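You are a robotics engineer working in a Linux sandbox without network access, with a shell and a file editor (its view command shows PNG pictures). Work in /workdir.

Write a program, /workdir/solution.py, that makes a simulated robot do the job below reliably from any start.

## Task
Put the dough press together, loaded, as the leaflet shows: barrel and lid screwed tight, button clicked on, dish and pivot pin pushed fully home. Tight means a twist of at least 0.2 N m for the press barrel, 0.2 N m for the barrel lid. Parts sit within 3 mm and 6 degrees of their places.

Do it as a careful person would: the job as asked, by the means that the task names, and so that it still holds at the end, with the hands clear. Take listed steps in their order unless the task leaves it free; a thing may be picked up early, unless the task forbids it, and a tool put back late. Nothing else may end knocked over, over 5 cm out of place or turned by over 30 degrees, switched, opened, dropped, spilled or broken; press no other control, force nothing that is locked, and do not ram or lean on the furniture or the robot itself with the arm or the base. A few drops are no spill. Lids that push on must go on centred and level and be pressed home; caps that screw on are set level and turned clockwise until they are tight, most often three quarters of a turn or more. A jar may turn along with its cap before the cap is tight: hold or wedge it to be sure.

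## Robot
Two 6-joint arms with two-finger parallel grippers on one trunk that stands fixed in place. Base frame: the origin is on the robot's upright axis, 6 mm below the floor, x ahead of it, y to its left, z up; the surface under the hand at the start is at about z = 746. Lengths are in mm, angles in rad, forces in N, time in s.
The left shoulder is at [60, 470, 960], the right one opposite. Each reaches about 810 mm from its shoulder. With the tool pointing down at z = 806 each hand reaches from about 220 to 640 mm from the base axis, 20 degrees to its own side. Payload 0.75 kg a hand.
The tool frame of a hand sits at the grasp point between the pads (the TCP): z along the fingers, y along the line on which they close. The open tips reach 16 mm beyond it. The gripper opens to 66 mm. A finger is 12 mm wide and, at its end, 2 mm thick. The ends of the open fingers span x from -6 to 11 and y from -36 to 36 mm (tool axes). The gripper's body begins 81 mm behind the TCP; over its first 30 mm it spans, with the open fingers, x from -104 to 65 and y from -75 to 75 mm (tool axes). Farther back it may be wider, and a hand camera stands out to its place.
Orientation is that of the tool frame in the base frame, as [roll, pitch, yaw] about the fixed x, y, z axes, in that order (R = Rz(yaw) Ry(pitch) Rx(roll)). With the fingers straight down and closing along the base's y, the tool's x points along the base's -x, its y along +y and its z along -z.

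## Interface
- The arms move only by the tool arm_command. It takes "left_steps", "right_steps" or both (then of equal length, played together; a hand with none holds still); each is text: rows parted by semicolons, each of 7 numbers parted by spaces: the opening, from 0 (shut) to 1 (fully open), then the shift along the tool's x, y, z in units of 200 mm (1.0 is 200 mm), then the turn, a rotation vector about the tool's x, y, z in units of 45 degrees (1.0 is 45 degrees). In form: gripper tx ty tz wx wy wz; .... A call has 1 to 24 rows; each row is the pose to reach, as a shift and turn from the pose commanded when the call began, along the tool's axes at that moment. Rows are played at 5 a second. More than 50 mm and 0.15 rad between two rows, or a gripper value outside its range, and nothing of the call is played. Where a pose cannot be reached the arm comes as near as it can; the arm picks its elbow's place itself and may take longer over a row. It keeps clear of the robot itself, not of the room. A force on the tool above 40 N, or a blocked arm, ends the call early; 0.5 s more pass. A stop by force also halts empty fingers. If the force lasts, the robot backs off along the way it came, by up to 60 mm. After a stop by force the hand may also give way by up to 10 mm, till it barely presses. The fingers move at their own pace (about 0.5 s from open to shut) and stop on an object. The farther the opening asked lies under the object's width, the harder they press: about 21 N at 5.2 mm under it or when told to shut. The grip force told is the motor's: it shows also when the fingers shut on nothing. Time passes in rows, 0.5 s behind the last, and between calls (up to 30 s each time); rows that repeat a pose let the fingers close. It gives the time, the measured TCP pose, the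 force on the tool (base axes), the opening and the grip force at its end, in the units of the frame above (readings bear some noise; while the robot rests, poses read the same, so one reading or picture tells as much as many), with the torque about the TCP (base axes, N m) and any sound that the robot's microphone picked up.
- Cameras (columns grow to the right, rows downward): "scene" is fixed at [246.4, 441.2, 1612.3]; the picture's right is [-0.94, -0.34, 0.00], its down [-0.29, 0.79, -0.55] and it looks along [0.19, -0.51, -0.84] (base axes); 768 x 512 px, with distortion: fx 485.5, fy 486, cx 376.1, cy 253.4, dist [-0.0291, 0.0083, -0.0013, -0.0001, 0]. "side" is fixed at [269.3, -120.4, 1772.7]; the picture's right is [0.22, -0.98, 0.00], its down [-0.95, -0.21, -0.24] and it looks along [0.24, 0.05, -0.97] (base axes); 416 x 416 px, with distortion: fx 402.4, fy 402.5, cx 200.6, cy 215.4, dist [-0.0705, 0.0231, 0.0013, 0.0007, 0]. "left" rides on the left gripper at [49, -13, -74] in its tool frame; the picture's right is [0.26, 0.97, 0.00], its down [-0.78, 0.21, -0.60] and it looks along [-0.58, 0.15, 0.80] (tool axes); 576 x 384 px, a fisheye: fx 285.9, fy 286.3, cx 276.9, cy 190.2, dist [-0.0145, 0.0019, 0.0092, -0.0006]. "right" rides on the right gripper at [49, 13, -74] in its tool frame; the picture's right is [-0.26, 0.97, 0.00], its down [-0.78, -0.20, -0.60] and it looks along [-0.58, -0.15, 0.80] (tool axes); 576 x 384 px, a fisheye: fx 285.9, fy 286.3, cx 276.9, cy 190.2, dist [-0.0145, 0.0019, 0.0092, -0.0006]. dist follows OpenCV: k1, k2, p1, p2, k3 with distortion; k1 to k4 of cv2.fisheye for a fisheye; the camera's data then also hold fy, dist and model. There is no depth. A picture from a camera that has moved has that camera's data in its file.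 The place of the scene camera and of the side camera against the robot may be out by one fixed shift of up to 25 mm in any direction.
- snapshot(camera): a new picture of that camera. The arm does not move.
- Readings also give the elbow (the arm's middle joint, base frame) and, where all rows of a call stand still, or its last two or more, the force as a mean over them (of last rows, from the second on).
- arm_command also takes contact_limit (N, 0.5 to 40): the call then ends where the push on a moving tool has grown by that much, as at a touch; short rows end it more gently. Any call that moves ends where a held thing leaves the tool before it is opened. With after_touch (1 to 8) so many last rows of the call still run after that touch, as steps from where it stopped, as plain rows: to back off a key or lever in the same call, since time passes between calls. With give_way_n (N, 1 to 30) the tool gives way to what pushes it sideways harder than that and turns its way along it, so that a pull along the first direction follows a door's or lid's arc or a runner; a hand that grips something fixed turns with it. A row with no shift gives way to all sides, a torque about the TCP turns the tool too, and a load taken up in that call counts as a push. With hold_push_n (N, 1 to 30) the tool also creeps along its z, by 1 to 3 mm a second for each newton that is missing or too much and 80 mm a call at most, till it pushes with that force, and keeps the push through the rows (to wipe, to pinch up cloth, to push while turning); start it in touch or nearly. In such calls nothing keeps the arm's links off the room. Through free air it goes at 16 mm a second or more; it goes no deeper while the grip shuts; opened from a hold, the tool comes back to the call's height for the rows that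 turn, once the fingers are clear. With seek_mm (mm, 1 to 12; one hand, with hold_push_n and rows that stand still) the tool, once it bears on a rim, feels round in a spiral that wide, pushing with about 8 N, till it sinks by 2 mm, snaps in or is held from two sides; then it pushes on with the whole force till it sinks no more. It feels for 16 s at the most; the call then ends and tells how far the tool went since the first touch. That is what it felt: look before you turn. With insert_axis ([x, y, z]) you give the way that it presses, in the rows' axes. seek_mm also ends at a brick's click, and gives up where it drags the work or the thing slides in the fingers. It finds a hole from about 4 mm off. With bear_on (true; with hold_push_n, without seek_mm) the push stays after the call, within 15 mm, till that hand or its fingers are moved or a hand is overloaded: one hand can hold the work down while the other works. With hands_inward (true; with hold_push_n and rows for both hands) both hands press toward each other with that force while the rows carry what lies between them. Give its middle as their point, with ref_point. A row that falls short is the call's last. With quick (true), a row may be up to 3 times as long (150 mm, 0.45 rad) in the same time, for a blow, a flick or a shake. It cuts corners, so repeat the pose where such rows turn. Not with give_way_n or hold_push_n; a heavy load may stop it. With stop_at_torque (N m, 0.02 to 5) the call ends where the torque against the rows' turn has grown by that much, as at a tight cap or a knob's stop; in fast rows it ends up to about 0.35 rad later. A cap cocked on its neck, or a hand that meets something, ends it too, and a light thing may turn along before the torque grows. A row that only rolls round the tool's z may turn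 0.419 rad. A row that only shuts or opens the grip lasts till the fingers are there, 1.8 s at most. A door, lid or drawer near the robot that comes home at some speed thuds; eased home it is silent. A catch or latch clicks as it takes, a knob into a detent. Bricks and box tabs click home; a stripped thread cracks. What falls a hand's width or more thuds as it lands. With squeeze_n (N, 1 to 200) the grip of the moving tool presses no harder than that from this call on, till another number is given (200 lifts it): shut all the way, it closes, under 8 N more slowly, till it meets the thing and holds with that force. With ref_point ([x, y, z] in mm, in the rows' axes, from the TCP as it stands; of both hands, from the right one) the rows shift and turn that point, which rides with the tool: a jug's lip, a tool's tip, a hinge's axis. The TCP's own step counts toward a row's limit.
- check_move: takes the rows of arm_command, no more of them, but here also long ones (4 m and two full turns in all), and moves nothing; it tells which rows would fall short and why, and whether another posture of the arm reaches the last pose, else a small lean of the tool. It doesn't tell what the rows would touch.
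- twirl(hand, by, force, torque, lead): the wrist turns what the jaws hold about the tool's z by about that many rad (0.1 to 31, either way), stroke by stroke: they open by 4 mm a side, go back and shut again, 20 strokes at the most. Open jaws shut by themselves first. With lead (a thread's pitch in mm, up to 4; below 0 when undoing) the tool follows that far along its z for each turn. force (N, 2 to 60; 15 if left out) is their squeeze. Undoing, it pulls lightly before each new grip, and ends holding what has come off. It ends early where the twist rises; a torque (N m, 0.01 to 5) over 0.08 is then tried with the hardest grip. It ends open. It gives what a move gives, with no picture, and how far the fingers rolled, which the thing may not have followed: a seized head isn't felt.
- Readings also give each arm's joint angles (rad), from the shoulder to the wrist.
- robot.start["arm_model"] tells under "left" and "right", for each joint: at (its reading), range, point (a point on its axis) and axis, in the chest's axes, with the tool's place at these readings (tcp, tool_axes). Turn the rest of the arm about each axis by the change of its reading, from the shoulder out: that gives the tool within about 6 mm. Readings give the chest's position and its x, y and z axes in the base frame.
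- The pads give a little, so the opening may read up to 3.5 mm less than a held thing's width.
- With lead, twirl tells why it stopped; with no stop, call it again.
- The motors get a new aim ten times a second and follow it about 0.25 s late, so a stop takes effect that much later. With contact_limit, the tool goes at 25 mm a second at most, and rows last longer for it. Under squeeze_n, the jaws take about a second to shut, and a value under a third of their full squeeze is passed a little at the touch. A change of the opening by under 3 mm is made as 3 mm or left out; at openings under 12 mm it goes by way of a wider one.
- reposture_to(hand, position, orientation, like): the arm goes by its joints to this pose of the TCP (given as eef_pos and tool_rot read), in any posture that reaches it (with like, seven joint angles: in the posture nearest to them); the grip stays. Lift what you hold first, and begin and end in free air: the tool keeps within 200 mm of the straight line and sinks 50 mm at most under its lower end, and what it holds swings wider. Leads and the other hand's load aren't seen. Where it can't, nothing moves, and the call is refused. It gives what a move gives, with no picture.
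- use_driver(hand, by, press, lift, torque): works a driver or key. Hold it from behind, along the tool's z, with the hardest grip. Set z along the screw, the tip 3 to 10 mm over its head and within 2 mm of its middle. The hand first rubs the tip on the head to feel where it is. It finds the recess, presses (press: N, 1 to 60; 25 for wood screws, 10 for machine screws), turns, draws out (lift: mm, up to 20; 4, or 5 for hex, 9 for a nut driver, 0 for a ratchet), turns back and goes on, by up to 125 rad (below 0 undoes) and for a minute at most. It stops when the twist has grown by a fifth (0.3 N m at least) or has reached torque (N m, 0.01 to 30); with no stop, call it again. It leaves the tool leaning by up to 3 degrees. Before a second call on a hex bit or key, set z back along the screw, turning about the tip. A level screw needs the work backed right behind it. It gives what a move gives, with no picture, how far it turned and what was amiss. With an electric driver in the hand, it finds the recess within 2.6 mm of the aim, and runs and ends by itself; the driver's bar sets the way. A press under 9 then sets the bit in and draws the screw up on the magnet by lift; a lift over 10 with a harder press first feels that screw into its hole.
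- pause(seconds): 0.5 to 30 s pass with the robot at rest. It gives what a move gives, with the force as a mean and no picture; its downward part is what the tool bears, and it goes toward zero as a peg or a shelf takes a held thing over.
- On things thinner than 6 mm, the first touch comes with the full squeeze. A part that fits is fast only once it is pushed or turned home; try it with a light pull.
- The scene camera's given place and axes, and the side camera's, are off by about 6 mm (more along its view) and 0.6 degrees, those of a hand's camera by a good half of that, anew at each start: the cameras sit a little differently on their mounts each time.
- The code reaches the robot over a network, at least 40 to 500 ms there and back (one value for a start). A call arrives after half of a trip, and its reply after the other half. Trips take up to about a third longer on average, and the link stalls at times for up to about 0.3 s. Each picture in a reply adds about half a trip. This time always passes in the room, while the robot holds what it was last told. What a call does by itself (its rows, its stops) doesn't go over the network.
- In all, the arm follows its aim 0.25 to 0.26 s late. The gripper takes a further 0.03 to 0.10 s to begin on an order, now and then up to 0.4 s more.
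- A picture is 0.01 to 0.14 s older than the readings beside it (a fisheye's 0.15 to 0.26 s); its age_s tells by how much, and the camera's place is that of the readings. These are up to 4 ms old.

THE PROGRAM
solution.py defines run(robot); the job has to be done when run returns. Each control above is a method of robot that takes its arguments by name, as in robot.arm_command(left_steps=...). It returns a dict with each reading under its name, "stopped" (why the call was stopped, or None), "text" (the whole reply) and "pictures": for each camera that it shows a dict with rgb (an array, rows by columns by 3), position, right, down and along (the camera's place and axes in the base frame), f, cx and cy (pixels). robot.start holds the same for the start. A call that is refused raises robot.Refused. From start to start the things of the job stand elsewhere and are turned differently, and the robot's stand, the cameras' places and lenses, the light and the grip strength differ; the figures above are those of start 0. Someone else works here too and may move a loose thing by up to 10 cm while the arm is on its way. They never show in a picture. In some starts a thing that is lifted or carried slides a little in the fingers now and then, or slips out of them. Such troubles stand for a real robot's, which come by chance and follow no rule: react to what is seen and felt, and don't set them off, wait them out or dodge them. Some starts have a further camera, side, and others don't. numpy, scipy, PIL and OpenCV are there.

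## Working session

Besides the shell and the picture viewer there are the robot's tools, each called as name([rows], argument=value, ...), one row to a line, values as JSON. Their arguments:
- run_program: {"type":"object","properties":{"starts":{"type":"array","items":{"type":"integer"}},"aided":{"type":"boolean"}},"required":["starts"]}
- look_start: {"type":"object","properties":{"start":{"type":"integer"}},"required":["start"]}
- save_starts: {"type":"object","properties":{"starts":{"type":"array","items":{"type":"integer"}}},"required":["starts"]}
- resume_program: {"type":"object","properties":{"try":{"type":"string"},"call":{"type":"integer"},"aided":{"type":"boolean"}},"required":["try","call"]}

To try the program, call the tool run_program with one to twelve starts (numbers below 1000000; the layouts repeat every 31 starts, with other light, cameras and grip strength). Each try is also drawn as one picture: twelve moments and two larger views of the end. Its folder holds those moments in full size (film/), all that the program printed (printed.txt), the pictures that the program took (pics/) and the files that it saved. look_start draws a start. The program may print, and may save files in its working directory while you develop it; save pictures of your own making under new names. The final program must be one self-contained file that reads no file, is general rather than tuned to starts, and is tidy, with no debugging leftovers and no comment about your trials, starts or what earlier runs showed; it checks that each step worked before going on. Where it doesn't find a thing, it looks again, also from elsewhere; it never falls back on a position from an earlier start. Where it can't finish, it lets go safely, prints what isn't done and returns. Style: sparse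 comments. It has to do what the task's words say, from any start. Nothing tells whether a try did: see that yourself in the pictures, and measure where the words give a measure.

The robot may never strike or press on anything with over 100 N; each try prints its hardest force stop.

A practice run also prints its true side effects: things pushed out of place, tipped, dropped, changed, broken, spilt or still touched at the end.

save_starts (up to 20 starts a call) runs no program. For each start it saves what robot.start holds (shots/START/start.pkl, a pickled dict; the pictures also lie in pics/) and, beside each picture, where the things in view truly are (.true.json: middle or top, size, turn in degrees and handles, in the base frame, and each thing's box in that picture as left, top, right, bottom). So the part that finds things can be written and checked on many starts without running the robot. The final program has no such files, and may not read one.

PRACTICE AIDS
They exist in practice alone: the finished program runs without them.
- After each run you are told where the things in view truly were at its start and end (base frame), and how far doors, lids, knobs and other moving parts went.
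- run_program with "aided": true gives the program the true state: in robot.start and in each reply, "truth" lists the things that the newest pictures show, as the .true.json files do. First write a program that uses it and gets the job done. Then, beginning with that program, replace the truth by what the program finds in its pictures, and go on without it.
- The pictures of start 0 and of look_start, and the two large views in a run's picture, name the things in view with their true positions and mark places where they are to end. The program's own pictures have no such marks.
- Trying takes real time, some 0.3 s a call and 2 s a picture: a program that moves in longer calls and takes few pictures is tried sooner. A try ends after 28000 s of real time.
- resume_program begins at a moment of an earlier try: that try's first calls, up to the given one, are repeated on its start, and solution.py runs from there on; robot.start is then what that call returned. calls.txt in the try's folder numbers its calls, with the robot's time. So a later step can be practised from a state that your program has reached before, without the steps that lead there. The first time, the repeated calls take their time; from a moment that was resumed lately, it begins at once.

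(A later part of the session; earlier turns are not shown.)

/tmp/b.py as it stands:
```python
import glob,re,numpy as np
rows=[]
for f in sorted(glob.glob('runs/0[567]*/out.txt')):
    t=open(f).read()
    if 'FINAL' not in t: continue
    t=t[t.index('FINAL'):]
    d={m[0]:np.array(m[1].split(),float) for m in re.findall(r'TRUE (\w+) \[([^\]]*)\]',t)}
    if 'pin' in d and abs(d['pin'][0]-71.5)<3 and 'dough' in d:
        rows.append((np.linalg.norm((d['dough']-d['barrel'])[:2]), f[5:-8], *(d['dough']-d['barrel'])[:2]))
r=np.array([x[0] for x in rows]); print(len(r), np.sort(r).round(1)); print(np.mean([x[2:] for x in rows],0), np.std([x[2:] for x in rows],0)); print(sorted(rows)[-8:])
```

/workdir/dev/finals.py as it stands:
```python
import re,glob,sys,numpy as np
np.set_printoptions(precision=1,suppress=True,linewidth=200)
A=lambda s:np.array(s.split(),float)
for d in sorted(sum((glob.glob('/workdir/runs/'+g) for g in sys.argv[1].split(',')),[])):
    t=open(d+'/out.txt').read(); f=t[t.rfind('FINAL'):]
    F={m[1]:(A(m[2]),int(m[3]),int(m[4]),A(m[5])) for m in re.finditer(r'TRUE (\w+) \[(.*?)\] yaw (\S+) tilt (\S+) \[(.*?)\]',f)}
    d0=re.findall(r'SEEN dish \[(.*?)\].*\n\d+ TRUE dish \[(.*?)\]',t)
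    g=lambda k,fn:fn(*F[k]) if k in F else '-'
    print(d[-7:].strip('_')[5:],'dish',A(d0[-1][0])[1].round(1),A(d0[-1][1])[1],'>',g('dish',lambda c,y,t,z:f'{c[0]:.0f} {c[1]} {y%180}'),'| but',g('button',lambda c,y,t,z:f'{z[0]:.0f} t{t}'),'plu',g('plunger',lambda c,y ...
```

run_program(starts=[141,142,143,144,145,146,147,148,149,150,151,152], aided=true)

```text
start 141: the program ran to its end; ended at 1355 s after 688 calls; force stops 0; side effects: none; picture: runs/074_start141/film.png
truly, at the start (base frame, mm): dough press stand middle [591.0, 105.0, 850.0], turned -132.0 degrees; catch dish middle [312.0, 370.0, 756.0], turned -176.0 degrees; noodle die middle [289.0, -6.0, 755.0], turned 157.0 degrees; dough roll middle [457.0, 304.0, 772.0], turned -97.0 degrees; plunger middle [311.0, 154.0, 776.0], turned -76.0 degrees; press lever middle [607.0, -207.0, 759.0], turned -107.0 degrees; pivot pin middle [342.0, -185.0, 761.0], turned -117.0 degrees; press barrel middle [519.0, -72.0, 776.0], turned -2.0 degrees; barrel lid middle [400.0, -49.0, 757.0], turned -160.0 degrees; thrust button middle [423.0, -217.0, 756.0], turned -61.0 degrees; pin cradle middle [339.0, -185.0, 755.0], turned -116.0 degrees; dough saucer middle [457.0, 304.0, 754.0], turned -97.0 degrees
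truly, at the end (base frame, mm): dough press stand middle [380.0, 34.0, 850.0], turned -98.0 degrees; catch dish middle [367.0, 57.0, 771.0], turned 82.0 degrees; noodle die middle [387.0, 56.0, 820.0], turned -143.0 degrees; dough roll middle [390.0, 57.0, 846.0], turned -136.0 degrees; plunger middle [388.0, 56.0, 895.0], turned -46.0 degrees; press lever middle [391.0, 70.0, 940.0], turned -99.0 degrees; pivot pin middle [372.0, -15.0, 940.0], turned -100.0 degrees; press barrel middle [388.0, 55.0, 848.0], turned 169.0 degrees; barrel lid middle [388.0, 55.0, 889.0], turned -107.0 degrees; thrust button middle [388.0, 56.0, 923.0], turned 4.0 degrees; pink tray middle [337.0, -544.0, 762.0], turned -95.0 degrees; folded teal t-shirt middle [532.0, 533.0, 777.0]; dough saucer middle [457.0, 304.0, 754.0], turned -97.0 degrees; blue tiffin tin middle [543.0, -467.0, 768.0], turned -5.0 degrees; folded grey t-shirt middle [526.0, 528.0, 757.0]; tiffin lid middle [529.0, -626.0, 761.0], turned -95.0 degrees

start 142: the program ran to its end; ended at 1111 s after 567 calls; force stops 0; side effects: none; picture: runs/074_start142/film.png
truly, at the start (base frame, mm): dough press stand middle [454.0, 86.0, 836.0], turned -28.0 degrees; catch dish middle [341.0, 364.0, 741.0], turned -172.0 degrees; noodle die middle [292.0, 135.0, 740.0], turned 178.0 degrees; dough roll middle [489.0, 282.0, 758.0], turned -122.0 degrees; plunger middle [342.0, -188.0, 761.0], turned -137.0 degrees; press lever middle [653.0, -119.0, 744.0], turned -89.0 degrees; pivot pin middle [395.0, -94.0, 747.0], turned -92.0 degrees; press barrel middle [648.0, 46.0, 762.0], turned -118.0 degrees; barrel lid middle [527.0, -91.0, 742.0], turned -110.0 degrees; thrust button middle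 [427.0, -205.0, 741.0], turned 161.0 degrees; dough saucer middle [489.0, 282.0, 739.0], turned -122.0 degrees; pin cradle middle [392.0, -95.0, 741.0], turned -90.0 degrees
truly, at the end (base frame, mm): dough press stand middle [438.0, 70.0, 836.0], turned -49.0 degrees; catch dish middle [410.0, 78.0, 756.0], turned 131.0 degrees; noodle die middle [427.0, 91.0, 805.0], turned 70.0 degrees; dough roll middle [426.0, 92.0, 832.0], turned -141.0 degrees; plunger middle [427.0, 91.0, 880.0], turned -54.0 degrees; press lever middle [417.0, 103.0, 925.0], turned -49.0 degrees; pivot pin middle [471.0, 33.0, 926.0], turned -49.0 degrees; press barrel middle [427.0, 91.0, 833.0], turned -145.0 degrees; barrel lid middle [427.0, 91.0, 875.0], turned -44.0 degrees; thrust button middle [427.0, 91.0, 908.0], turned -112.0 degrees; pink tray middle [413.0, -522.0, 748.0], turned -89.0 degrees; folded teal t-shirt middle [493.0, 570.0, 762.0]; folded grey t-shirt middle [487.0, 564.0, 743.0]; dough saucer middle [489.0, 282.0, 739.0], turned -122.0 degrees; blue tiffin tin middle [609.0, -423.0, 754.0], turned 1.0 degrees; tiffin lid middle [612.0, -583.0, 747.0], turned -89.0 degrees

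start 143: the program ran to its end; ended at 1244 s after 640 calls; force stops 0; side effects: none; picture: runs/074_start143/film.png
truly, at the start (base frame, mm): dough press stand middle [549.0, 51.0, 836.0], turned 59.0 degrees; catch dish middle [263.0, 68.0, 742.0], turned -26.0 degrees; noodle die middle [372.0, 99.0, 741.0], turned 61.0 degrees; dough roll middle [520.0, 236.0, 758.0], turned -97.0 degrees; plunger middle [379.0, -19.0, 762.0], turned -69.0 degrees; press lever middle [540.0, -178.0, 745.0], turned -130.0 degrees; pivot pin middle [336.0, -261.0, 747.0], turned -98.0 degrees; press barrel middle [370.0, 282.0, 762.0], turned 20.0 degrees; barrel lid middle [244.0, -229.0, 743.0], turned 68.0 degrees; thrust button middle [393.0, -170.0, 742.0], turned -63.0 degrees; pin cradle middle [333.0, -262.0, 741.0], turned -97.0 degrees; dough saucer middle [520.0, 236.0, 740.0], turned -97.0 degrees; blue tiffin tin middle [499.0, -489.0, 754.0], turned -7.0 degrees
truly, at the end (base frame, mm): dough press stand middle [405.0, -15.0, 836.0], turned -36.0 degrees; catch dish middle [376.0, -14.0, 757.0], turned 144.0 degrees; noodle die middle [389.0, 2.0, 806.0], turned -141.0 degrees; dough roll middle [389.0, 1.0, 832.0], turned -121.0 degrees; plunger middle [390.0, 3.0, 880.0], turned -47.0 degrees; press lever middle [377.0, 12.0, 925.0], turned -36.0 degrees; pivot pin middle [445.0, -45.0, 926.0], turned -36.0 degrees; press barrel middle [389.0, 2.0, 834.0], turned -171.0 degrees; barrel lid middle [389.0, 2.0, 876.0], turned -116.0 degrees; thrust button middle [390.0, 3.0, 909.0], turned -10.0 degrees; blue tiffin tin middle [499.0, -489.0, 754.0], turned -7.0 degrees; folded teal t-shirt middle [516.0, 511.0, 763.0]; folded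 grey t-shirt middle [510.0, 506.0, 743.0]; pink tray middle [291.0, -560.0, 748.0], turned -97.0 degrees; pin cradle middle [333.0, -262.0, 741.0], turned -97.0 degrees; tiffin lid middle [480.0, -648.0, 747.0], turned -97.0 degrees

start 144: the program ran to its end; ended at 1359 s after 667 calls; force stops 0; side effects: none; picture: runs/074_start144/film.png
truly, at the start (base frame, mm): dough press stand middle [594.0, 38.0, 841.0], turned -8.0 degrees; catch dish middle [444.0, 308.0, 747.0], turned -124.0 degrees; noodle die middle [442.0, 161.0, 746.0], turned -168.0 degrees; dough roll middle [623.0, 198.0, 763.0], turned -107.0 degrees; plunger middle [445.0, -86.0, 767.0], turned -105.0 degrees; press lever middle [580.0, -150.0, 750.0], turned -116.0 degrees; pivot pin middle [478.0, -190.0, 752.0], turned -126.0 degrees; press barrel middle [391.0, 55.0, 767.0], turned 100.0 degrees; barrel lid middle [365.0, -206.0, 748.0], turned 4.0 degrees; thrust button middle [472.0, 32.0, 747.0], turned 118.0 degrees; pin cradle middle [476.0, -190.0, 746.0], turned -125.0 degrees; blue tiffin tin middle [568.0, -465.0, 759.0], turned -6.0 degrees; pink tray middle [361.0, -541.0, 753.0], turned -96.0 degrees
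truly, at the end (base frame, mm): dough press stand middle [445.0, 84.0, 841.0], turned -29.0 degrees; catch dish middle [418.0, 80.0, 762.0], turned 151.0 degrees; noodle die middle [428.0, 98.0, 811.0], turned 31.0 degrees; dough roll middle [426.0, 100.0, 837.0], turned -125.0 degrees; plunger middle [427.0, 99.0, 885.0], turned -149.0 degrees; press lever middle [413.0, 106.0, 930.0], turned -28.0 degrees; pivot pin middle [488.0, 60.0, 931.0], turned -29.0 degrees; press barrel middle [427.0, 99.0, 839.0], turned -140.0 degrees; barrel lid middle [427.0, 99.0, 880.0], turned 92.0 degrees; thrust button middle [427.0, 99.0, 914.0], turned -122.0 degrees; pink tray middle [361.0, -541.0, 753.0], turned -96.0 degrees; folded teal t-shirt middle [565.0, 535.0, 768.0]; blue tiffin tin middle [568.0, -465.0, 759.0], turned -6.0 degrees; folded grey t-shirt middle [559.0, 529.0, 748.0]; tiffin lid middle [552.0, -625.0, 752.0], turned -96.0 degrees; pin cradle middle [476.0, -190.0, 746.0], turned -125.0 degrees

start 145: the program ran to its end; ended at 1273 s after 578 calls; force stops 0; side effects: none; picture: runs/074_start145/film.png
truly, at the start (base frame, mm): dough press stand middle [529.0, 161.0, 835.0], turned -88.0 degrees; catch dish middle [426.0, 422.0, 741.0], turned -81.0 degrees; noodle die middle [373.0, 253.0, 740.0], turned 139.0 degrees; dough roll middle [561.0, 342.0, 757.0], turned -90.0 degrees; plunger middle [350.0, -124.0, 761.0], turned -21.0 degrees; press lever middle [541.0, -44.0, 744.0], turned -95.0 degrees; pivot pin middle [443.0, -136.0, 746.0], turned -101.0 degrees; press barrel middle [334.0, 102.0, 761.0], turned -12.0 degrees; barrel lid middle [473.0, -16.0, 742.0], turned 19.0 degrees; thrust button middle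 [616.0, -184.0, 741.0], turned -136.0 degrees; pin cradle middle [440.0, -137.0, 740.0], turned -100.0 degrees
truly, at the end (base frame, mm): dough press stand middle [403.0, 98.0, 835.0], turned -49.0 degrees; catch dish middle [375.0, 105.0, 756.0], turned -49.0 degrees; noodle die middle [392.0, 118.0, 805.0], turned 86.0 degrees; dough roll middle [392.0, 117.0, 832.0], turned -120.0 degrees; plunger middle [392.0, 118.0, 880.0], turned -12.0 degrees; press lever middle [383.0, 130.0, 925.0], turned -49.0 degrees; pivot pin middle [436.0, 60.0, 925.0], turned -49.0 degrees; press barrel middle [392.0, 119.0, 833.0], turned 51.0 degrees; barrel lid middle [392.0, 119.0, 874.0], turned -62.0 degrees; thrust button middle [392.0, 118.0, 909.0], turned -170.0 degrees; pink tray middle [337.0, -453.0, 747.0], turned -95.0 degrees; blue tiffin tin middle [543.0, -376.0, 753.0], turned -5.0 degrees; tiffin lid middle [529.0, -535.0, 746.0], turned -95.0 degrees; dough saucer middle [561.0, 342.0, 739.0], turned -90.0 degrees; folded teal t-shirt middle [533.0, 624.0, 762.0]; folded grey t-shirt middle [527.0, 619.0, 742.0]

start 146: the program ran to its end; ended at 1454 s after 719 calls; force stops 0; side effects: none; picture: runs/074_start146/film.png
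truly, at the start (base frame, mm): dough press stand middle [486.0, 87.0, 841.0], turned 91.0 degrees; catch dish middle [377.0, 326.0, 747.0], turned -98.0 degrees; noodle die middle [270.0, 254.0, 746.0], turned 124.0 degrees; dough roll middle [505.0, 271.0, 763.0], turned -106.0 degrees; plunger middle [362.0, -61.0, 767.0], turned 121.0 degrees; press lever middle [519.0, -200.0, 750.0], turned -109.0 degrees; pivot pin middle [375.0, -186.0, 752.0], turned -129.0 degrees; press barrel middle [307.0, 105.0, 767.0], turned -83.0 degrees; barrel lid middle [264.0, -122.0, 748.0], turned -63.0 degrees; thrust button middle [377.0, 201.0, 747.0], turned -122.0 degrees; blue tiffin tin middle [492.0, -456.0, 759.0], turned -5.0 degrees; pink tray middle [286.0, -533.0, 753.0], turned -95.0 degrees; tiffin lid middle [477.0, -616.0, 752.0], turned -95.0 degrees; pin cradle middle [372.0, -185.0, 746.0], turned -128.0 degrees; dough saucer middle [505.0, 271.0, 745.0], turned -106.0 degrees
truly, at the end (base frame, mm): dough press stand middle [428.0, 90.0, 841.0], turned -40.0 degrees; catch dish middle [400.0, 91.0, 762.0], turned -40.0 degrees; noodle die middle [414.0, 108.0, 811.0], turned -11.0 degrees; dough roll middle [413.0, 111.0, 837.0], turned -138.0 degrees; plunger middle [414.0, 108.0, 885.0], turned 124.0 degrees; press lever middle [403.0, 119.0, 930.0], turned -41.0 degrees; pivot pin middle [465.0, 57.0, 932.0], turned -42.0 degrees; press barrel middle [414.0, 108.0, 839.0], turned -129.0 degrees; barrel lid middle [414.0, 108.0, 880.0], turned 3.0 degrees; thrust button middle [414.0, 108.0, 914.0], turned -14.0 degrees; blue tiffin tin middle [492.0, -456.0, 759.0], turned -5.0 degrees; folded teal t-shirt middle [484.0, 544.0, 768.0]; pink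 tray middle [286.0, -533.0, 753.0], turned -95.0 degrees; folded grey t-shirt middle [478.0, 538.0, 748.0]; tiffin lid middle [477.0, -616.0, 752.0], turned -95.0 degrees; dough saucer middle [505.0, 271.0, 745.0], turned -106.0 degrees

start 147: the program ran to its end; ended at 1103 s after 612 calls; force stops 0; side effects: none; picture: runs/074_start147/film.png
truly, at the start (base frame, mm): dough press stand middle [533.0, 63.0, 852.0], turned -59.0 degrees; catch dish middle [280.0, 242.0, 757.0], turned 94.0 degrees; noodle die middle [354.0, 159.0, 756.0], turned 82.0 degrees; dough roll middle [415.0, 304.0, 774.0], turned -81.0 degrees; plunger middle [351.0, -43.0, 777.0], turned -105.0 degrees; press lever middle [569.0, -174.0, 760.0], turned -99.0 degrees; pivot pin middle [371.0, -188.0, 763.0], turned -92.0 degrees; press barrel middle [259.0, 102.0, 778.0], turned 5.0 degrees; barrel lid middle [465.0, -297.0, 758.0], turned 3.0 degrees; thrust button middle [456.0, -215.0, 757.0], turned 53.0 degrees; pin cradle middle [369.0, -189.0, 757.0], turned -91.0 degrees; dough saucer middle [415.0, 304.0, 755.0], turned -81.0 degrees; blue tiffin tin middle [514.0, -438.0, 770.0], turned -4.0 degrees
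truly, at the end (base frame, mm): dough press stand middle [415.0, 68.0, 852.0], turned -28.0 degrees; catch dish middle [388.0, 64.0, 772.0], turned 152.0 degrees; noodle die middle [398.0, 83.0, 821.0], turned -115.0 degrees; dough roll middle [395.0, 81.0, 848.0], turned -112.0 degrees; plunger middle [398.0, 83.0, 896.0], turned -93.0 degrees; press lever middle [384.0, 90.0, 941.0], turned -28.0 degrees; pivot pin middle [459.0, 44.0, 942.0], turned -29.0 degrees; press barrel middle [398.0, 83.0, 849.0], turned -148.0 degrees; barrel lid middle [398.0, 83.0, 891.0], turned -53.0 degrees; thrust button middle [398.0, 83.0, 924.0], turned 143.0 degrees; pink tray middle [310.0, -520.0, 764.0], turned -94.0 degrees; blue tiffin tin middle [514.0, -438.0, 770.0], turned -4.0 degrees; folded teal t-shirt middle [481.0, 561.0, 778.0]; folded grey t-shirt middle [475.0, 556.0, 758.0]; dough saucer middle [415.0, 304.0, 755.0], turned -81.0 degrees; tiffin lid middle [503.0, -598.0, 763.0], turned -94.0 degrees

start 148: the program ran to its end; ended at 1079 s after 534 calls; force stops 0; side effects: none; picture: runs/074_start148/film.png
truly, at the start (base frame, mm): dough press stand middle [387.0, 71.0, 836.0], turned -128.0 degrees; catch dish middle [283.0, 323.0, 742.0], turned -102.0 degrees; noodle die middle [284.0, 227.0, 740.0], turned -80.0 degrees; dough roll middle [424.0, 269.0, 758.0], turned -93.0 degrees; plunger middle [498.0, -149.0, 762.0], turned 81.0 degrees; press lever middle [593.0, -211.0, 744.0], turned -76.0 degrees; pivot pin middle [401.0, -135.0, 747.0], turned -85.0 degrees; press barrel middle [566.0, 194.0, 762.0], turned -17.0 degrees; barrel lid middle [573.0, -26.0, 743.0], turned 0.0 degrees; thrust button middle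 [458.0, -277.0, 741.0], turned 138.0 degrees; dough saucer middle [424.0, 269.0, 740.0], turned -93.0 degrees; pin cradle middle [399.0, -137.0, 741.0], turned -84.0 degrees; folded teal t-shirt middle [399.0, 517.0, 763.0]; folded grey t-shirt middle [394.0, 510.0, 743.0]
truly, at the end (base frame, mm): dough press stand middle [352.0, 4.0, 836.0], turned -95.0 degrees; catch dish middle [337.0, 27.0, 757.0], turned -95.0 degrees; noodle die middle [359.0, 25.0, 805.0], turned 55.0 degrees; dough roll middle [359.0, 26.0, 832.0], turned -130.0 degrees; plunger middle [359.0, 26.0, 880.0], turned 119.0 degrees; press lever middle [361.0, 41.0, 925.0], turned -95.0 degrees; pivot pin middle [347.0, -45.0, 926.0], turned -95.0 degrees; press barrel middle [359.0, 26.0, 833.0], turned 23.0 degrees; barrel lid middle [359.0, 26.0, 875.0], turned -79.0 degrees; thrust button middle [359.0, 26.0, 909.0], turned -153.0 degrees; folded teal t-shirt middle [399.0, 517.0, 763.0]; folded grey t-shirt middle [394.0, 510.0, 743.0]; pink tray middle [388.0, -578.0, 748.0], turned -85.0 degrees; dough saucer middle [424.0, 269.0, 740.0], turned -93.0 degrees; blue tiffin tin middle [578.0, -467.0, 754.0], turned 5.0 degrees; tiffin lid middle [591.0, -627.0, 747.0], turned -85.0 degrees

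start 149: the program ran to its end; ended at 1567 s after 809 calls; force stops 0; side effects: none; picture: runs/074_start149/film.png
truly, at the start (base frame, mm): dough press stand middle [519.0, 12.0, 846.0], turned -4.0 degrees; catch dish middle [365.0, 284.0, 752.0], turned -130.0 degrees; noodle die middle [475.0, 156.0, 750.0], turned 107.0 degrees; dough roll middle [540.0, 264.0, 768.0], turned -99.0 degrees; plunger middle [348.0, -295.0, 772.0], turned 32.0 degrees; press lever middle [558.0, -208.0, 754.0], turned -77.0 degrees; pivot pin middle [445.0, -247.0, 757.0], turned -123.0 degrees; press barrel middle [327.0, 64.0, 772.0], turned 82.0 degrees; barrel lid middle [360.0, -166.0, 753.0], turned 78.0 degrees; thrust button middle [286.0, 150.0, 751.0], turned 67.0 degrees; pin cradle middle [442.0, -246.0, 751.0], turned -121.0 degrees; blue tiffin tin middle [545.0, -495.0, 764.0], turned -5.0 degrees; dough saucer middle [540.0, 264.0, 750.0], turned -99.0 degrees
truly, at the end (base frame, mm): dough press stand middle [427.0, 126.0, 846.0], turned -23.0 degrees; catch dish middle [401.0, 119.0, 767.0], turned -23.0 degrees; noodle die middle [408.0, 139.0, 815.0], turned 58.0 degrees; dough roll middle [407.0, 137.0, 842.0], turned -141.0 degrees; plunger middle [408.0, 139.0, 890.0], turned 129.0 degrees; press lever middle [393.0, 145.0, 935.0], turned -23.0 degrees; pivot pin middle [471.0, 106.0, 936.0], turned -23.0 degrees; press barrel middle [408.0, 139.0, 843.0], turned -100.0 degrees; barrel lid middle [408.0, 139.0, 885.0], turned 145.0 degrees; thrust button middle [408.0, 139.0, 919.0], turned 89.0 degrees; folded teal t-shirt middle [530.0, 505.0, 773.0]; pink tray middle [340.0, -573.0, 758.0], turned -95.0 degrees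; folded grey t-shirt middle [524.0, 500.0, 753.0]; blue tiffin tin middle [545.0, -495.0, 764.0], turned -5.0 degrees; pin cradle middle [441.0, -247.0, 751.0], turned -122.0 degrees; dough saucer middle [540.0, 264.0, 750.0], turned -99.0 degrees

start 150: the program ran to its end; ended at 1223 s after 688 calls; force stops 0; side effects: none; picture: runs/074_start150/film.png
truly, at the start (base frame, mm): dough press stand middle [512.0, 53.0, 851.0], turned 156.0 degrees; catch dish middle [355.0, 345.0, 757.0], turned 25.0 degrees; noodle die middle [329.0, 93.0, 756.0], turned -178.0 degrees; dough roll middle [479.0, 257.0, 773.0], turned -93.0 degrees; plunger middle [320.0, -271.0, 777.0], turned 105.0 degrees; press lever middle [561.0, -183.0, 760.0], turned -109.0 degrees; pivot pin middle [443.0, -124.0, 762.0], turned -126.0 degrees; press barrel middle [286.0, 229.0, 777.0], turned 15.0 degrees; barrel lid middle [273.0, -185.0, 758.0], turned -110.0 degrees; thrust button middle [310.0, -18.0, 757.0], turned 130.0 degrees; pin cradle middle [440.0, -123.0, 756.0], turned -125.0 degrees; dough saucer middle [479.0, 257.0, 755.0], turned -93.0 degrees
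truly, at the end (base frame, mm): dough press stand middle [354.0, 40.0, 851.0], turned -106.0 degrees; catch dish middle [344.0, 65.0, 772.0], turned 73.0 degrees; noodle die middle [365.0, 59.0, 821.0], turned -64.0 degrees; dough roll middle [363.0, 58.0, 847.0], turned -144.0 degrees; plunger middle [365.0, 60.0, 895.0], turned -1.0 degrees; press lever middle [370.0, 75.0, 940.0], turned -106.0 degrees; pivot pin middle [339.0, -7.0, 942.0], turned -109.0 degrees; press barrel middle [365.0, 60.0, 849.0], turned 39.0 degrees; barrel lid middle [365.0, 60.0, 890.0], turned -148.0 degrees; thrust button middle [365.0, 60.0, 924.0], turned -170.0 degrees; pink tray middle [323.0, -533.0, 763.0], turned -92.0 degrees; folded teal t-shirt middle [469.0, 552.0, 778.0]; folded grey t-shirt middle [463.0, 546.0, 758.0]; blue tiffin tin middle [525.0, -447.0, 769.0], turned -2.0 degrees; dough saucer middle [479.0, 257.0, 755.0], turned -93.0 degrees; tiffin lid middle [518.0, -607.0, 762.0], turned -92.0 degrees

start 151: the program ran to its end; ended at 1151 s after 563 calls; force stops 0; side effects: none; picture: runs/074_start151/film.png
truly, at the start (base frame, mm): dough press stand middle [410.0, -26.0, 845.0], turned 1.0 degrees; catch dish middle [326.0, 221.0, 751.0], turned 113.0 degrees; noodle die middle [613.0, -63.0, 749.0], turned 18.0 degrees; dough roll middle [485.0, 190.0, 767.0], turned -117.0 degrees; plunger middle [266.0, 82.0, 771.0], turned 29.0 degrees; press lever middle [580.0, -207.0, 753.0], turned -78.0 degrees; pivot pin middle [389.0, -176.0, 756.0], turned -85.0 degrees; press barrel middle [592.0, 121.0, 771.0], turned -87.0 degrees; barrel lid middle [462.0, -383.0, 752.0], turned -76.0 degrees; thrust button middle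 [258.0, -101.0, 750.0], turned 148.0 degrees; dough saucer middle [485.0, 190.0, 749.0], turned -117.0 degrees; pin cradle middle [386.0, -177.0, 750.0], turned -84.0 degrees
truly, at the end (base frame, mm): dough press stand middle [430.0, 33.0, 845.0], turned -35.0 degrees; catch dish middle [403.0, 32.0, 766.0], turned 145.0 degrees; noodle die middle [415.0, 50.0, 814.0], turned 11.0 degrees; dough roll middle [415.0, 48.0, 841.0], turned -127.0 degrees; plunger middle [415.0, 51.0, 889.0], turned 37.0 degrees; press lever middle [402.0, 60.0, 934.0], turned -35.0 degrees; pivot pin middle [471.0, 5.0, 935.0], turned -36.0 degrees; press barrel middle [415.0, 50.0, 842.0], turned 168.0 degrees; barrel lid middle [415.0, 50.0, 884.0], turned 13.0 degrees; thrust button middle [415.0, 51.0, 918.0], turned -162.0 degrees; folded teal t-shirt middle [461.0, 472.0, 772.0]; folded grey t-shirt middle [455.0, 465.0, 752.0]; pink tray middle [353.0, -618.0, 757.0], turned -90.0 degrees; blue tiffin tin middle [552.0, -525.0, 763.0], turned 0.0 degrees; dough saucer middle [485.0, 190.0, 749.0], turned -117.0 degrees; pin cradle middle [386.0, -178.0, 750.0], turned -84.0 degrees

start 152: the program ran to its end; ended at 1256 s after 607 calls; force stops 0; side effects: none; picture: runs/074_start152/film.png
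truly, at the start (base frame, mm): dough press stand middle [315.0, 261.0, 845.0], turned -13.0 degrees; catch dish middle [292.0, 403.0, 750.0], turned 76.0 degrees; noodle die middle [568.0, 102.0, 749.0], turned -113.0 degrees; dough roll middle [459.0, 458.0, 767.0], turned -88.0 degrees; plunger middle [288.0, 103.0, 770.0], turned -86.0 degrees; press lever middle [435.0, 52.0, 753.0], turned -58.0 degrees; pivot pin middle [326.0, -24.0, 756.0], turned -90.0 degrees; press barrel middle [559.0, 343.0, 770.0], turned -134.0 degrees; barrel lid middle [327.0, -107.0, 751.0], turned -7.0 degrees; thrust button middle [510.0, -84.0, 750.0], turned 83.0 degrees; pin cradle middle [323.0, -25.0, 750.0], turned -89.0 degrees; blue tiffin tin middle [532.0, -307.0, 763.0], turned -1.0 degrees; pink tray middle [333.0, -399.0, 757.0], turned -91.0 degrees
truly, at the end (base frame, mm): dough press stand middle [432.0, 92.0, 845.0], turned -76.0 degrees; catch dish middle [410.0, 109.0, 765.0], turned 104.0 degrees; noodle die middle [431.0, 116.0, 814.0], turned -120.0 degrees; dough roll middle [429.0, 116.0, 841.0], turned -136.0 degrees; plunger middle [431.0, 115.0, 889.0], turned -72.0 degrees; press lever middle [428.0, 130.0, 934.0], turned -76.0 degrees; pivot pin middle [444.0, 44.0, 935.0], turned -77.0 degrees; press barrel middle [431.0, 115.0, 842.0], turned 45.0 degrees; barrel lid middle [431.0, 115.0, 884.0], turned 9.0 degrees; thrust button middle [431.0, 116.0, 917.0], turned 37.0 degrees; pink tray middle [333.0, -399.0, 757.0], turned -91.0 degrees; dough saucer middle [459.0, 458.0, 748.0], turned -88.0 degrees; tiffin lid middle [530.0, -467.0, 756.0], turned -91.0 degrees; blue tiffin tin middle [532.0, -307.0, 763.0], turned -1.0 degrees; folded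 teal t-shirt middle [444.0, 690.0, 771.0]; folded grey t-shirt middle [439.0, 684.0, 751.0]
```

```bash
cd /workdir; python3 dev/finals.py '074*'; grep TROUBLE runs/074*/out.txt | sed -E 's/stopped in row [0-9]+ \((left|right) hand\): //; s/; the commanded.*one//' | cut -c1-190; python3 /tmp/b.py; grep -B32 -A3 "SEEN dough" runs/074_start147/out.txt | cut -c1-170
```

```text
41 dish -0.3 -21.1 > 2 -21.1 0 | but 168 t0 plu 119 lev -15 193 y-1 t1 pin -6.1 y-2
42 dish -0.3 -20.9 > -2 -20.9 0 | but 167 t0 plu 118 lev -16 192 y0 t1 pin -4.4 y0
43 dish -0.5 -21.2 > -2 -21.2 0 | but 168 t0 plu 119 lev -16 192 y0 t1 pin -5.8 y0
44 dish -0.3 -21.6 > 1 -21.6 0 | but 168 t0 plu 119 lev -16 192 y1 t1 pin -5.1 y0
45 dish -0.3 -21.5 > -1 -21.5 0 | but 169 t0 plu 120 lev -15 193 y0 t0 pin -5.0 y0
46 dish -0.5 -22.2 > 0 -22.2 0 | but 168 t0 plu 119 lev -15 192 y-1 t1 pin -6.5 y-2
47 dish -0.3 -21.2 > 0 -21.2 0 | but 167 t0 plu 118 lev -15 192 y0 t1 pin -5.5 y-1
48 dish -0.5 -21.9 > 1 -21.9 0 | but 167 t0 plu 118 lev -15 192 y0 t1 pin -5.7 y0
49 dish -0.3 -21.6 > 1 -21.6 0 | but 168 t0 plu 119 lev -16 192 y0 t1 pin -6.2 y0
50 dish -0.6 -21.5 > 1 -21.5 179 | but 168 t0 plu 119 lev -16 192 y0 t1 pin -6.5 y-3
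51 dish -0.3 -21.3 > 1 -21.3 0 | but 167 t0 plu 118 lev -16 192 y0 t1 pin -4.4 y-1
52 dish -0.3 -22.2 > 1 -22.2 0 | but 167 t0 plu 118 lev -15 192 y0 t1 pin -5.0 y-1
runs/074_start141/out.txt:215 TROUBLE Stopped('the right arm stopped: the held thing left the tool') screw_barrel_on>fetch>set_aside>pick>glide>follow>send
runs/074_start147/out.txt:310 TROUBLE Trouble('the plunger is not where it was') insert_plunger>lower>fetch>pick>take_hold
runs/074_start149/out.txt:72 TROUBLE Trouble('the die is not where it was') place_stand>set_aside>pick>take_hold
runs/074_start149/out.txt:679 TROUBLE Trouble('the dish does not go home') check_dish>slide_dish_in
runs/074_start149/out.txt:765 TROUBLE Trouble('the dish does not go home') check_dish>slide_dish_in
117 [0.  0.  0.  0.  0.  0.  0.  0.  0.9 0.9 0.9 0.9 0.9 1.  1.  1.  1.  1.
 1.  1.  1.  1.  1.  1.  1.  1.  1.  1.  1.  1.  1.  1.  1.  1.1 1.3 1.3
 1.4 1.4 1.4 1.4 1.4 1.4 1.4 1.4 1.4 1.5 1.5 1.5 1.5 1.5 1.5 1.9 1.9 1.9
 2.  2.  2.  2.  2.  2.  2.  2.  2.  2.1 2.2 2.2 2.2 2.2 2.2 2.2 2.2 2.2
 2.2 2.2 2.2 2.2 2.2 2.2 2.2 2.2 2.2 2.2 2.2 2.2 2.2 2.3 2.3 2.3 2.3 2.3
 2.3 2.3 2.3 2.3 2.3 2.8 2.8 2.8 2.8 2.9 2.9 2.9 2.9 2.9 2.9 3.  3.  3.
 3.  3.  3.1 3.1 3.1 3.1 3.2 3.2 3.6]
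[0.06239316 0.07435897] [1.48374247 1.32904142]
[(np.float64(3.014962686336267), '052_start40', np.float64(-0.3), np.float64(-3.0)), (np.float64(3.0805843601498726), '052_start37', np.float64(2.5), np.float64(1.8)), (np.float64(3.0999999999999996), '060_start82', np.float64(0.0), np.float64(3.0999999999999996)), (np.float64(3.1240998703626617), '055_start59', np.float64(-2.4), np.float64(2.0)), (np.float64(3.138470965295043), '074_start146', np.float64(-2.7), np.float64(1.5999999999999999)), (np.float64(3.1622776601683795), '055_start61', np.float64(1.8), np.float64(-2.6)), (np.float64(3.2015621187164243), '055_start70', np.float64(3.1999999999999997), np.float64(-0.09999999999999998)), (np.float64(3.6235341863986874), '074_start147', np.float64(-1.7000000000000002), np.float64(-3.1999999999999997))]
289   held dough score 0.92 0.64 n 140 moved [-0.21 -0.21 -0.46] [ 0.08 -0.54  0.19]
290 travel left [404.62  77.58 960.3 ] q [-0.87  0.63  0.97  0.06  1.58 -0.09] vias 1 miss [-1.72  0.14 -3.05] w 37.80 
291 glide left [404.62  77.58 944.3 ] miss [-1.08 -0.07 -1.46] [ 0.31  0.18 -0.13] F [-0.2  0.2  2.5] [0.22 0.08 0.01] w 37.80 
292   held dough score 0.89 0.56 n 145 moved [ 0.03  0.01 -0.  ] [0.   0.02 0.  ]
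292   fit ['stand'] score 0.90 n 355 moved [-0.65  0.26  0.91] [-0.08  0.19  0.18]
293 glide left [404.63  78.08 940.2 ] miss [-0.75  1.4  -0.29] [ 0.26  0.06 -0.31] F [  9.5 -10.8   0.8] [0.16 0.11 0.02] w 37.80 
294   held dough score 0.89 0.57 n 148 moved [ 0.03  0.   -0.  ] [0.   0.02 0.  ]
294   fit ['stand'] score 0.89 n 357 moved [0.07 0.09 1.84] [-0.22  0.06  0.16]
295 glide left [404.92  78.35 936.14] miss [-0.13  0.85  0.46] [ 0.11  0.   -0.01] F [ 8.1 -8.4  0.8] [0.25 0.1  0.  ] w 37.80 
296 glide left [404.92  78.35 934.14] miss [0.29 0.07 1.7 ] [-0.16 -0.11  0.42] F [-1.8  2.5  0.3] [ 0.06  0.04 -0.04] w 37.80 
296 TRUE dough [  1.3   0.7 160. ] yaw -66 tilt 0 [140. 180.]
297 glide left [404.86  78.11 931.32] miss [ 0.07 -0.21  0.01] [0.07 0.21 0.14] F [-1.1  0.9  2. ] [0.22 0.11 0.03] w 37.80 
297 feed 57.20 [-0.09 -0.16  0.  ] [0. 0. 0.]
297 TRUE dough [  1.8  -0.2 155. ] yaw -67 tilt 0 [135. 176.]
298 glide left [404.86  78.11 926.84] miss [ 0.59 -0.89  0.1 ] [-0.09  0.03 -0.04] F [ 1.6 -1.2  2. ] [0.25 0.09 0.02] w 37.80 
298 feed 52.80 [ 0.57 -0.96  0.  ] [0. 0. 0.]
298 TRUE dough [  1.8  -0.2 151. ] yaw -67 tilt 0 [131. 171.]
299 glide left [404.86  78.11 922.44] miss [ 0.31 -0.49 -1.4 ] [-0.01  0.11  0.01] F [ 1.  -1.6  1.7] [0.2  0.12 0.04] w 37.80 
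299 feed 46.90 [ 0.23 -0.5   0.  ] [0. 0. 0.]
299 TRUE dough [  1.8  -0.2 145. ] yaw -67 tilt 0 [125. 165.]
300 glide left [404.86  78.11 916.54] miss [ 1.05 -1.08  0.83] [-0.17  0.09 -0.07] F [ 1.3 -1.4  3.2] [ 0.23  0.11 -0.03] w 37.80 
300 feed 43.23 [ 0.98 -1.21  0.  ] [0. 0. 0.]
300 TRUE dough [  3.2  -0.6 142. ] yaw -67 tilt 0 [122. 162.]
301 glide left [404.86  78.11 912.86] miss [ 0.36 -0.69 -0.41] [-0.09  0.17 -0.03] F [ 1.1 -1.7  3. ] [ 0.19  0.13 -0.02] w 37.80 
301 feed 38.33 [ 0.23 -0.75  0.  ] [0. 0. 0.]
301 TRUE dough [  1.8  -0.2 137. ] yaw -67 tilt 0 [117. 157.]
303 grip left 61.40 61.70 0.00 
304 glide left [405.02  77.02 977.46] miss [ 0.51 -2.13  1.01] [-0.27  0.04 -0.39] F [-0.2  0.1 -3.7] [-0.11 -0.18  0.01] w 61.70 
304 TRUE dough [-1.7 -2.  99. ] yaw -83 tilt 0 [ 79. 119.]
305 travel left [393.43  89.8  956.09] q [-0.89  0.61  1.03  0.11  1.6   0.67] vias 0 miss [ 0.6   0.05 -0.58] w 65.70 
306   fit ['stand'] score 0.92 n 295 moved [-0.13  0.29  1.07] [0.01 0.23 0.13]
306   fit ['dough'] score 0.74 n 57 moved [-2.69 -0.34  2.87] [ 0.06 -0.13 -0.  ]
306 SEEN dough [-2.24 -1.63  2.86] [ 0.11 -0.08  0.  ] 0.74
306 TRUE dough [-1.7 -2.  99. ] yaw -83 tilt 0 [ 79. 119.]
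306 TRUE stand [398.48  81.98 749.  ] -28.00 tilt 0
307 CHECKPOINT load_dough 574.70 cpu 50.33
```

```bash
cd /workdir; grep -A400 "===== the last look" runs/074_start149/out.txt | grep -E "SEEN|TRUE (dish|stand|pin)|TROUBLE" | cut -c1-150 | head -50; grep -A40 "===== the last look" runs/074_start149/out.txt | cut -c1-170; cat src/c_hand.py
```

```text
634 SEEN dish [-0.47 -0.54  1.89] [-0.23  0.07 -0.06] 0.89
634 TRUE dish [  1.5 -21.3  24. ] yaw 0 tilt 0 [15. 32.]
634 TRUE stand [388.15 103.71 743.  ] -18.00 tilt 0
646 SEEN dish [-0.34 -0.34  1.67] [-0.19 -0.12  0.15] 0.91
646 TRUE dish [  1.5 -21.3  24. ] yaw 0 tilt 0 [15. 32.]
646 TRUE stand [388.15 103.71 743.  ] -18.00 tilt 0
659 SEEN dish [-0.37 -0.23  1.51] [-0.14  0.09  0.34] 0.91
659 TRUE dish [  1.5 -21.3  24. ] yaw 0 tilt 0 [15. 32.]
659 TRUE stand [388.15 103.71 743.  ] -18.00 tilt 0
679 SEEN dish [-0.22 -0.68  1.93] [0.06 0.1  0.3 ] 0.85
679 TRUE dish [  1.7 -21.1  24. ] yaw 0 tilt 0 [15. 32.]
679 TRUE stand [396.57 119.39 743.  ] -20.00 tilt 0
679 TROUBLE Trouble('the dish does not go home') check_dish>slide_dish_in
719 SEEN dish [-0.16 -0.41  1.79] [-0.2   0.22  0.18] 0.91
719 TRUE dish [  1.7 -21.1  24. ] yaw 0 tilt 0 [15. 32.]
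719 TRUE stand [396.57 119.39 743.  ] -20.00 tilt 0
731 SEEN dish [-0.2  -0.39  1.73] [-0.22  0.22  0.27] 0.89
731 TRUE dish [  1.7 -21.1  24. ] yaw 0 tilt 0 [15. 32.]
731 TRUE stand [396.57 119.39 743.  ] -20.00 tilt 0
745 SEEN dish [-0.19 -0.5   1.9 ] [-0.13  0.18  0.22] 0.89
745 TRUE dish [  1.1 -21.8  24. ] yaw 0 tilt 0 [15. 32.]
745 TRUE stand [398.79 122.73 743.  ] -21.00 tilt 0
765 SEEN dish [ 0.08 -0.71  1.81] [0.01 0.11 0.13] 0.82
765 TRUE dish [  1.3 -21.6  24. ] yaw 0 tilt 0 [15. 32.]
765 TRUE stand [408.24 139.39 743.  ] -23.00 tilt 0
765 TROUBLE Trouble('the dish does not go home') check_dish>slide_dish_in
806 SEEN dish [ 0.41 -0.3   1.32] [-0.08 -0.17  0.06] 0.87
806 TRUE dish [  1.3 -21.6  24. ] yaw 0 tilt 0 [15. 32.]
806 TRUE stand [408.24 139.39 743.  ] -23.00 tilt 0
809 TRUE stand [408.24 139.39 743.  ] -23.00 tilt 0
809 TRUE dish [  1.3 -21.6  24. ] yaw 0 tilt 0 [15. 32.]
809 TRUE pin [ 70.8  -6.2 193. ] yaw 0 tilt 90 [181. 205.]
631 ===== the last look at the dish
632 travel left [380.   440.   972.67] q [-0.12 -0.18  2.09  0.08  1.09 -0.12] vias 0 miss [ 1.   -0.85 -0.57] w 65.90 
633 travel right [355.1   39.39 868.87] q [ 1.03  0.75  1.08  0.06  1.05 -0.04] vias 0 miss [ 0.53 -0.04 -0.44] w 65.90 
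634   fit ['stand'] score 0.73 n 275 moved [-0.73 -1.32  1.25] [-0.01  0.24  0.12]
634   fit ['dish'] score 0.89 n 151 moved [-0.63 -0.39  1.89] [-0.19  0.14 -0.06]
634 SEEN dish [-0.47 -0.54  1.89] [-0.23  0.07 -0.06] 0.89
634 TRUE dish [  1.5 -21.3  24. ] yaw 0 tilt 0 [15. 32.]
634 TRUE stand [388.15 103.71 743.  ] -18.00 tilt 0
635 travel right [353.81 -11.18 811.4 ] q [ 0.95  0.63  1.53  0.25  0.61 -0.46] vias 1 miss [-0.77  0.17  0.99] w 32.90 
636   fit ['stand'] score 0.76 n 243 moved [-0.21 -0.05  1.25] [ 0.17 -0.19  0.25]
637 glide right [353.91 -11.54 794.2 ] miss [0.71 1.28 2.25] [ 0.18 -0.2   0.04] F [0.2 1.6 3.6] [-0.15  0.09  0.07] w 18.10 
638 glide right [353.95 -11.5  782.2 ] miss [-0.01  0.66  2.38] [ 0.21 -0.15  0.12] F [0.5 1.4 2.2] [-0.16  0.12  0.1 ] w 18.10 
639 glide right [362.44  14.13 782.31] miss [-0.06 -0.51 -0.57] [-0.03 -0.07  0.04] F [-4.9 -7.7  2.1] [ 0.16 -0.1  -0.06] w 18.10 
640 glide right [363.23  16.49 782.29] miss [-0.8  -0.99 -1.07] [-0.14 -0.05 -0.03] F [-5.5 -8.1  1.2] [ 0.16 -0.13 -0.07] w 18.10 
641 glide right [364.02  18.86 782.29] miss [-0.73 -2.43 -2.4 ] [-0.39  0.12 -0.02] F [ -6.2 -10.5   1.8] [ 0.15 -0.04 -0.05] w 18.10 
642 glide right [364.82  21.23 782.29] miss [-1.13 -4.7  -4.8 ] [-0.92  0.39  0.04] F [ -7.4 -14.    1.7] [ 0.05 -0.06 -0.05] w 18.10 
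643 glide right [360.87   9.38 782.29] miss [-0.33  0.18  0.1 ] [-0.02 -0.05  0.13] F [ 6.5  9.  -4.5] [-0.16  0.12  0.05] w 18.10 
644 glide right [353.81 -11.18 811.4 ] miss [ 0.15  0.71 -0.28] [-0.01 -0.1   0.16] F [ 5.   7.2 -4.3] [ 0.17 -0.14 -0.06] w 18.10 
645 travel right [354.49  38.3  868.96] q [ 1.03  0.74  1.09  0.06  1.05 -0.04] vias 1 miss [-1.03 -0.87 -1.95] w 65.90 
646   fit ['stand'] score 0.77 n 277 moved [-0.65 -0.73  0.18] [-0.13  0.35  0.07]
646   fit ['dish'] score 0.91 n 156 moved [-0.41 -0.24  1.67] [-0.22 -0.05  0.15]
646 SEEN dish [-0.34 -0.34  1.67] [-0.19 -0.12  0.15] 0.91
646 TRUE dish [  1.5 -21.3  24. ] yaw 0 tilt 0 [15. 32.]
646 TRUE stand [388.15 103.71 743.  ] -18.00 tilt 0
647 travel right [352.96 -11.81 811.42] q [ 0.95  0.63  1.54  0.24  0.61 -0.46] vias 1 miss [-0.53 -0.27  1.77] w 32.90 
648   fit ['stand'] score 0.74 n 248 moved [0.24 0.75 1.43] [0.05 0.01 0.27]
649 glide right [353.74 -11.29 794.76] miss [ 0.77 -0.94 -0.94] [-0.05  0.24 -0.08] F [-1.6 -0.9  4.4] [-0.16  0.08  0.06] w 18.10 
650 glide right [353.73 -11.28 782.76] miss [0.44 0.62 0.78] [ 0.14 -0.02  0.05] F [1.6 1.1 3. ] [-0.14  0.18  0.01] w 18.10 
651 glide right [362.25  14.35 782.79] miss [ 0.01 -0.89 -0.07] [0.06 0.02 0.22] F [-4.8 -8.7  3.1] [ 0.18 -0.07 -0.05] w 18.10 
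652 glide right [363.05  16.7  782.77] miss [ 0.15 -0.65 -0.53] [0.07 0.08 0.06] F [-5.2 -8.1  2.2] [ 0.2  -0.13 -0.09] w 18.10 
653 glide right [363.85  19.07 782.77] miss [-0.17 -2.79 -2.83] [-0.38  0.21  0.14] F [ -7.  -11.9   1.6] [ 0.13 -0.09 -0.05] w 18.10 
654 glide right [364.65  21.44 782.77] miss [-0.58 -5.03 -5.13] [-0.84  0.45  0.04] F [ -7.7 -14.2   1.9] [ 0.13 -0.07 -0.05] w 18.10 
655 glide right [365.45  23.81 782.77] miss [-1.27 -7.41 -6.11] [-1.35  0.66  0.16] F [-10.7 -19.7   4.9] [ 0.09 -0.05 -0.03] w 18.10 
656 glide right [360.67   9.6  782.78] miss [ 0.03  0.03 -0.05] [0.09 0.12 0.11] F [ 6.5  8.8 -3.6] [-0.16  0.12  0.04] w 18.10 
657 glide right [352.96 -11.81 811.42] miss [-0.4   1.46 -1.06] [ 0.15 -0.26  0.07] F [ 5.6  7.5 -4.2] [ 0.1  -0.05 -0.04] w 18.10 
658 travel right [353.82  37.61 868.98] q [ 1.03  0.74  1.09  0.06  1.05 -0.04] vias 1 miss [ 0.25 -2.05  0.04] w 65.90 
659   fit ['stand'] score 0.77 n 262 moved [0.32 0.77 1.07] [-0.02  0.3   0.23]
659   fit ['dish'] score 0.91 n 154 moved [-0.44 -0.12  1.51] [-0.1   0.13  0.34]
659 SEEN dish [-0.37 -0.23  1.51] [-0.14  0.09  0.34] 0.91
659 TRUE dish [  1.5 -21.3  24. ] yaw 0 tilt 0 [15. 32.]
659 TRUE stand [388.15 103.71 743.  ] -18.00 tilt 0
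# ---------------------------------------------------------------- the hand

# Cross-sections of a finger in the tool frame: z, x from, x to, y from, y to (y beyond its pad).
FINGER = np.array([(16, -1.1, 8.3, 0, 2.5), (-25, -15.7, 17, 3.8, 19.7), (-54, -27, 27, 7, 28), (-81, -27, 27, 7, 30)])
FINGER_EDGES = [((-1.8, .06, 14), (-23.9, 6.1, -48), (-1, 0, 0)), ((.8, -.13, 16), (6.4, -.13, 16), (0, 0, 1)),
                ((7.51, 4.67, -28), (10.04, 6.13, -41.5), (-1, 0, 0)), ((11.6, 6.47, -44.3), (17.9, 7.4, -51.1), (-1, 0, 0)),
                ((4, 7.52, -55.44), (16, 7.52, -55.44), (0, 0, 1)), ((9.17, 3.74, 13), (16.92, 19.66, -25), (1, 1, 0))]
PALM = [((-25, 30), (-75, 75), (-105, -81)), ((-110, -25), (-25, 25), (-145, -81)),
        ((30, 65), (-28, 28), (-100, -70)), ((-33, 33), (-30, 30), (-220, -105))]
OPEN = 66.
PAD = shift(3.6, 0, 11)


def finger_sections(opening, side, heights):
    x0, x1, y0, y1 = (np.interp(-np.array(heights), -FINGER[:, 0], FINGER[:, i]) for i in range(1, 5))
    return np.concatenate([np.c_[x, side * (y + opening / 2), heights] for x in (x0, (x0 + x1) / 2, x1) for y in (y0, y1)])


def finger_edges(opening):
    return [Wire('dark', *((np.array(ends) + [0, opening / 2, 0]) * [1, side, 1]), np.array(away) * [1, side, 1])
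            for *ends, away in FINGER_EDGES for side in (-1, 1)]


@functools.lru_cache(64)
def finger_solids(opening):
    return [Hull(finger_sections(opening, side, (16, -25, -54, -68))) for side in (-1, 1)]


def box_points(ends, pitch=20):
    grid = np.array(list(itertools.product(*(np.linspace(a, b, 2 + int((b - a) / pitch)) for a, b in ends))))
    return grid[((grid == grid.min(0)) | (grid == grid.max(0))).any(1)]


PALM_POINTS = np.concatenate([box_points(ends) for ends in PALM])


@functools.lru_cache(64)
def finger_points(opening, tips=True):
    heights = (16, 8, 0, -10, -22, -36, -52, -66)[0 if tips else 3:]
    return np.concatenate([finger_sections(opening, side, heights) for side in (-1, 1)])
```

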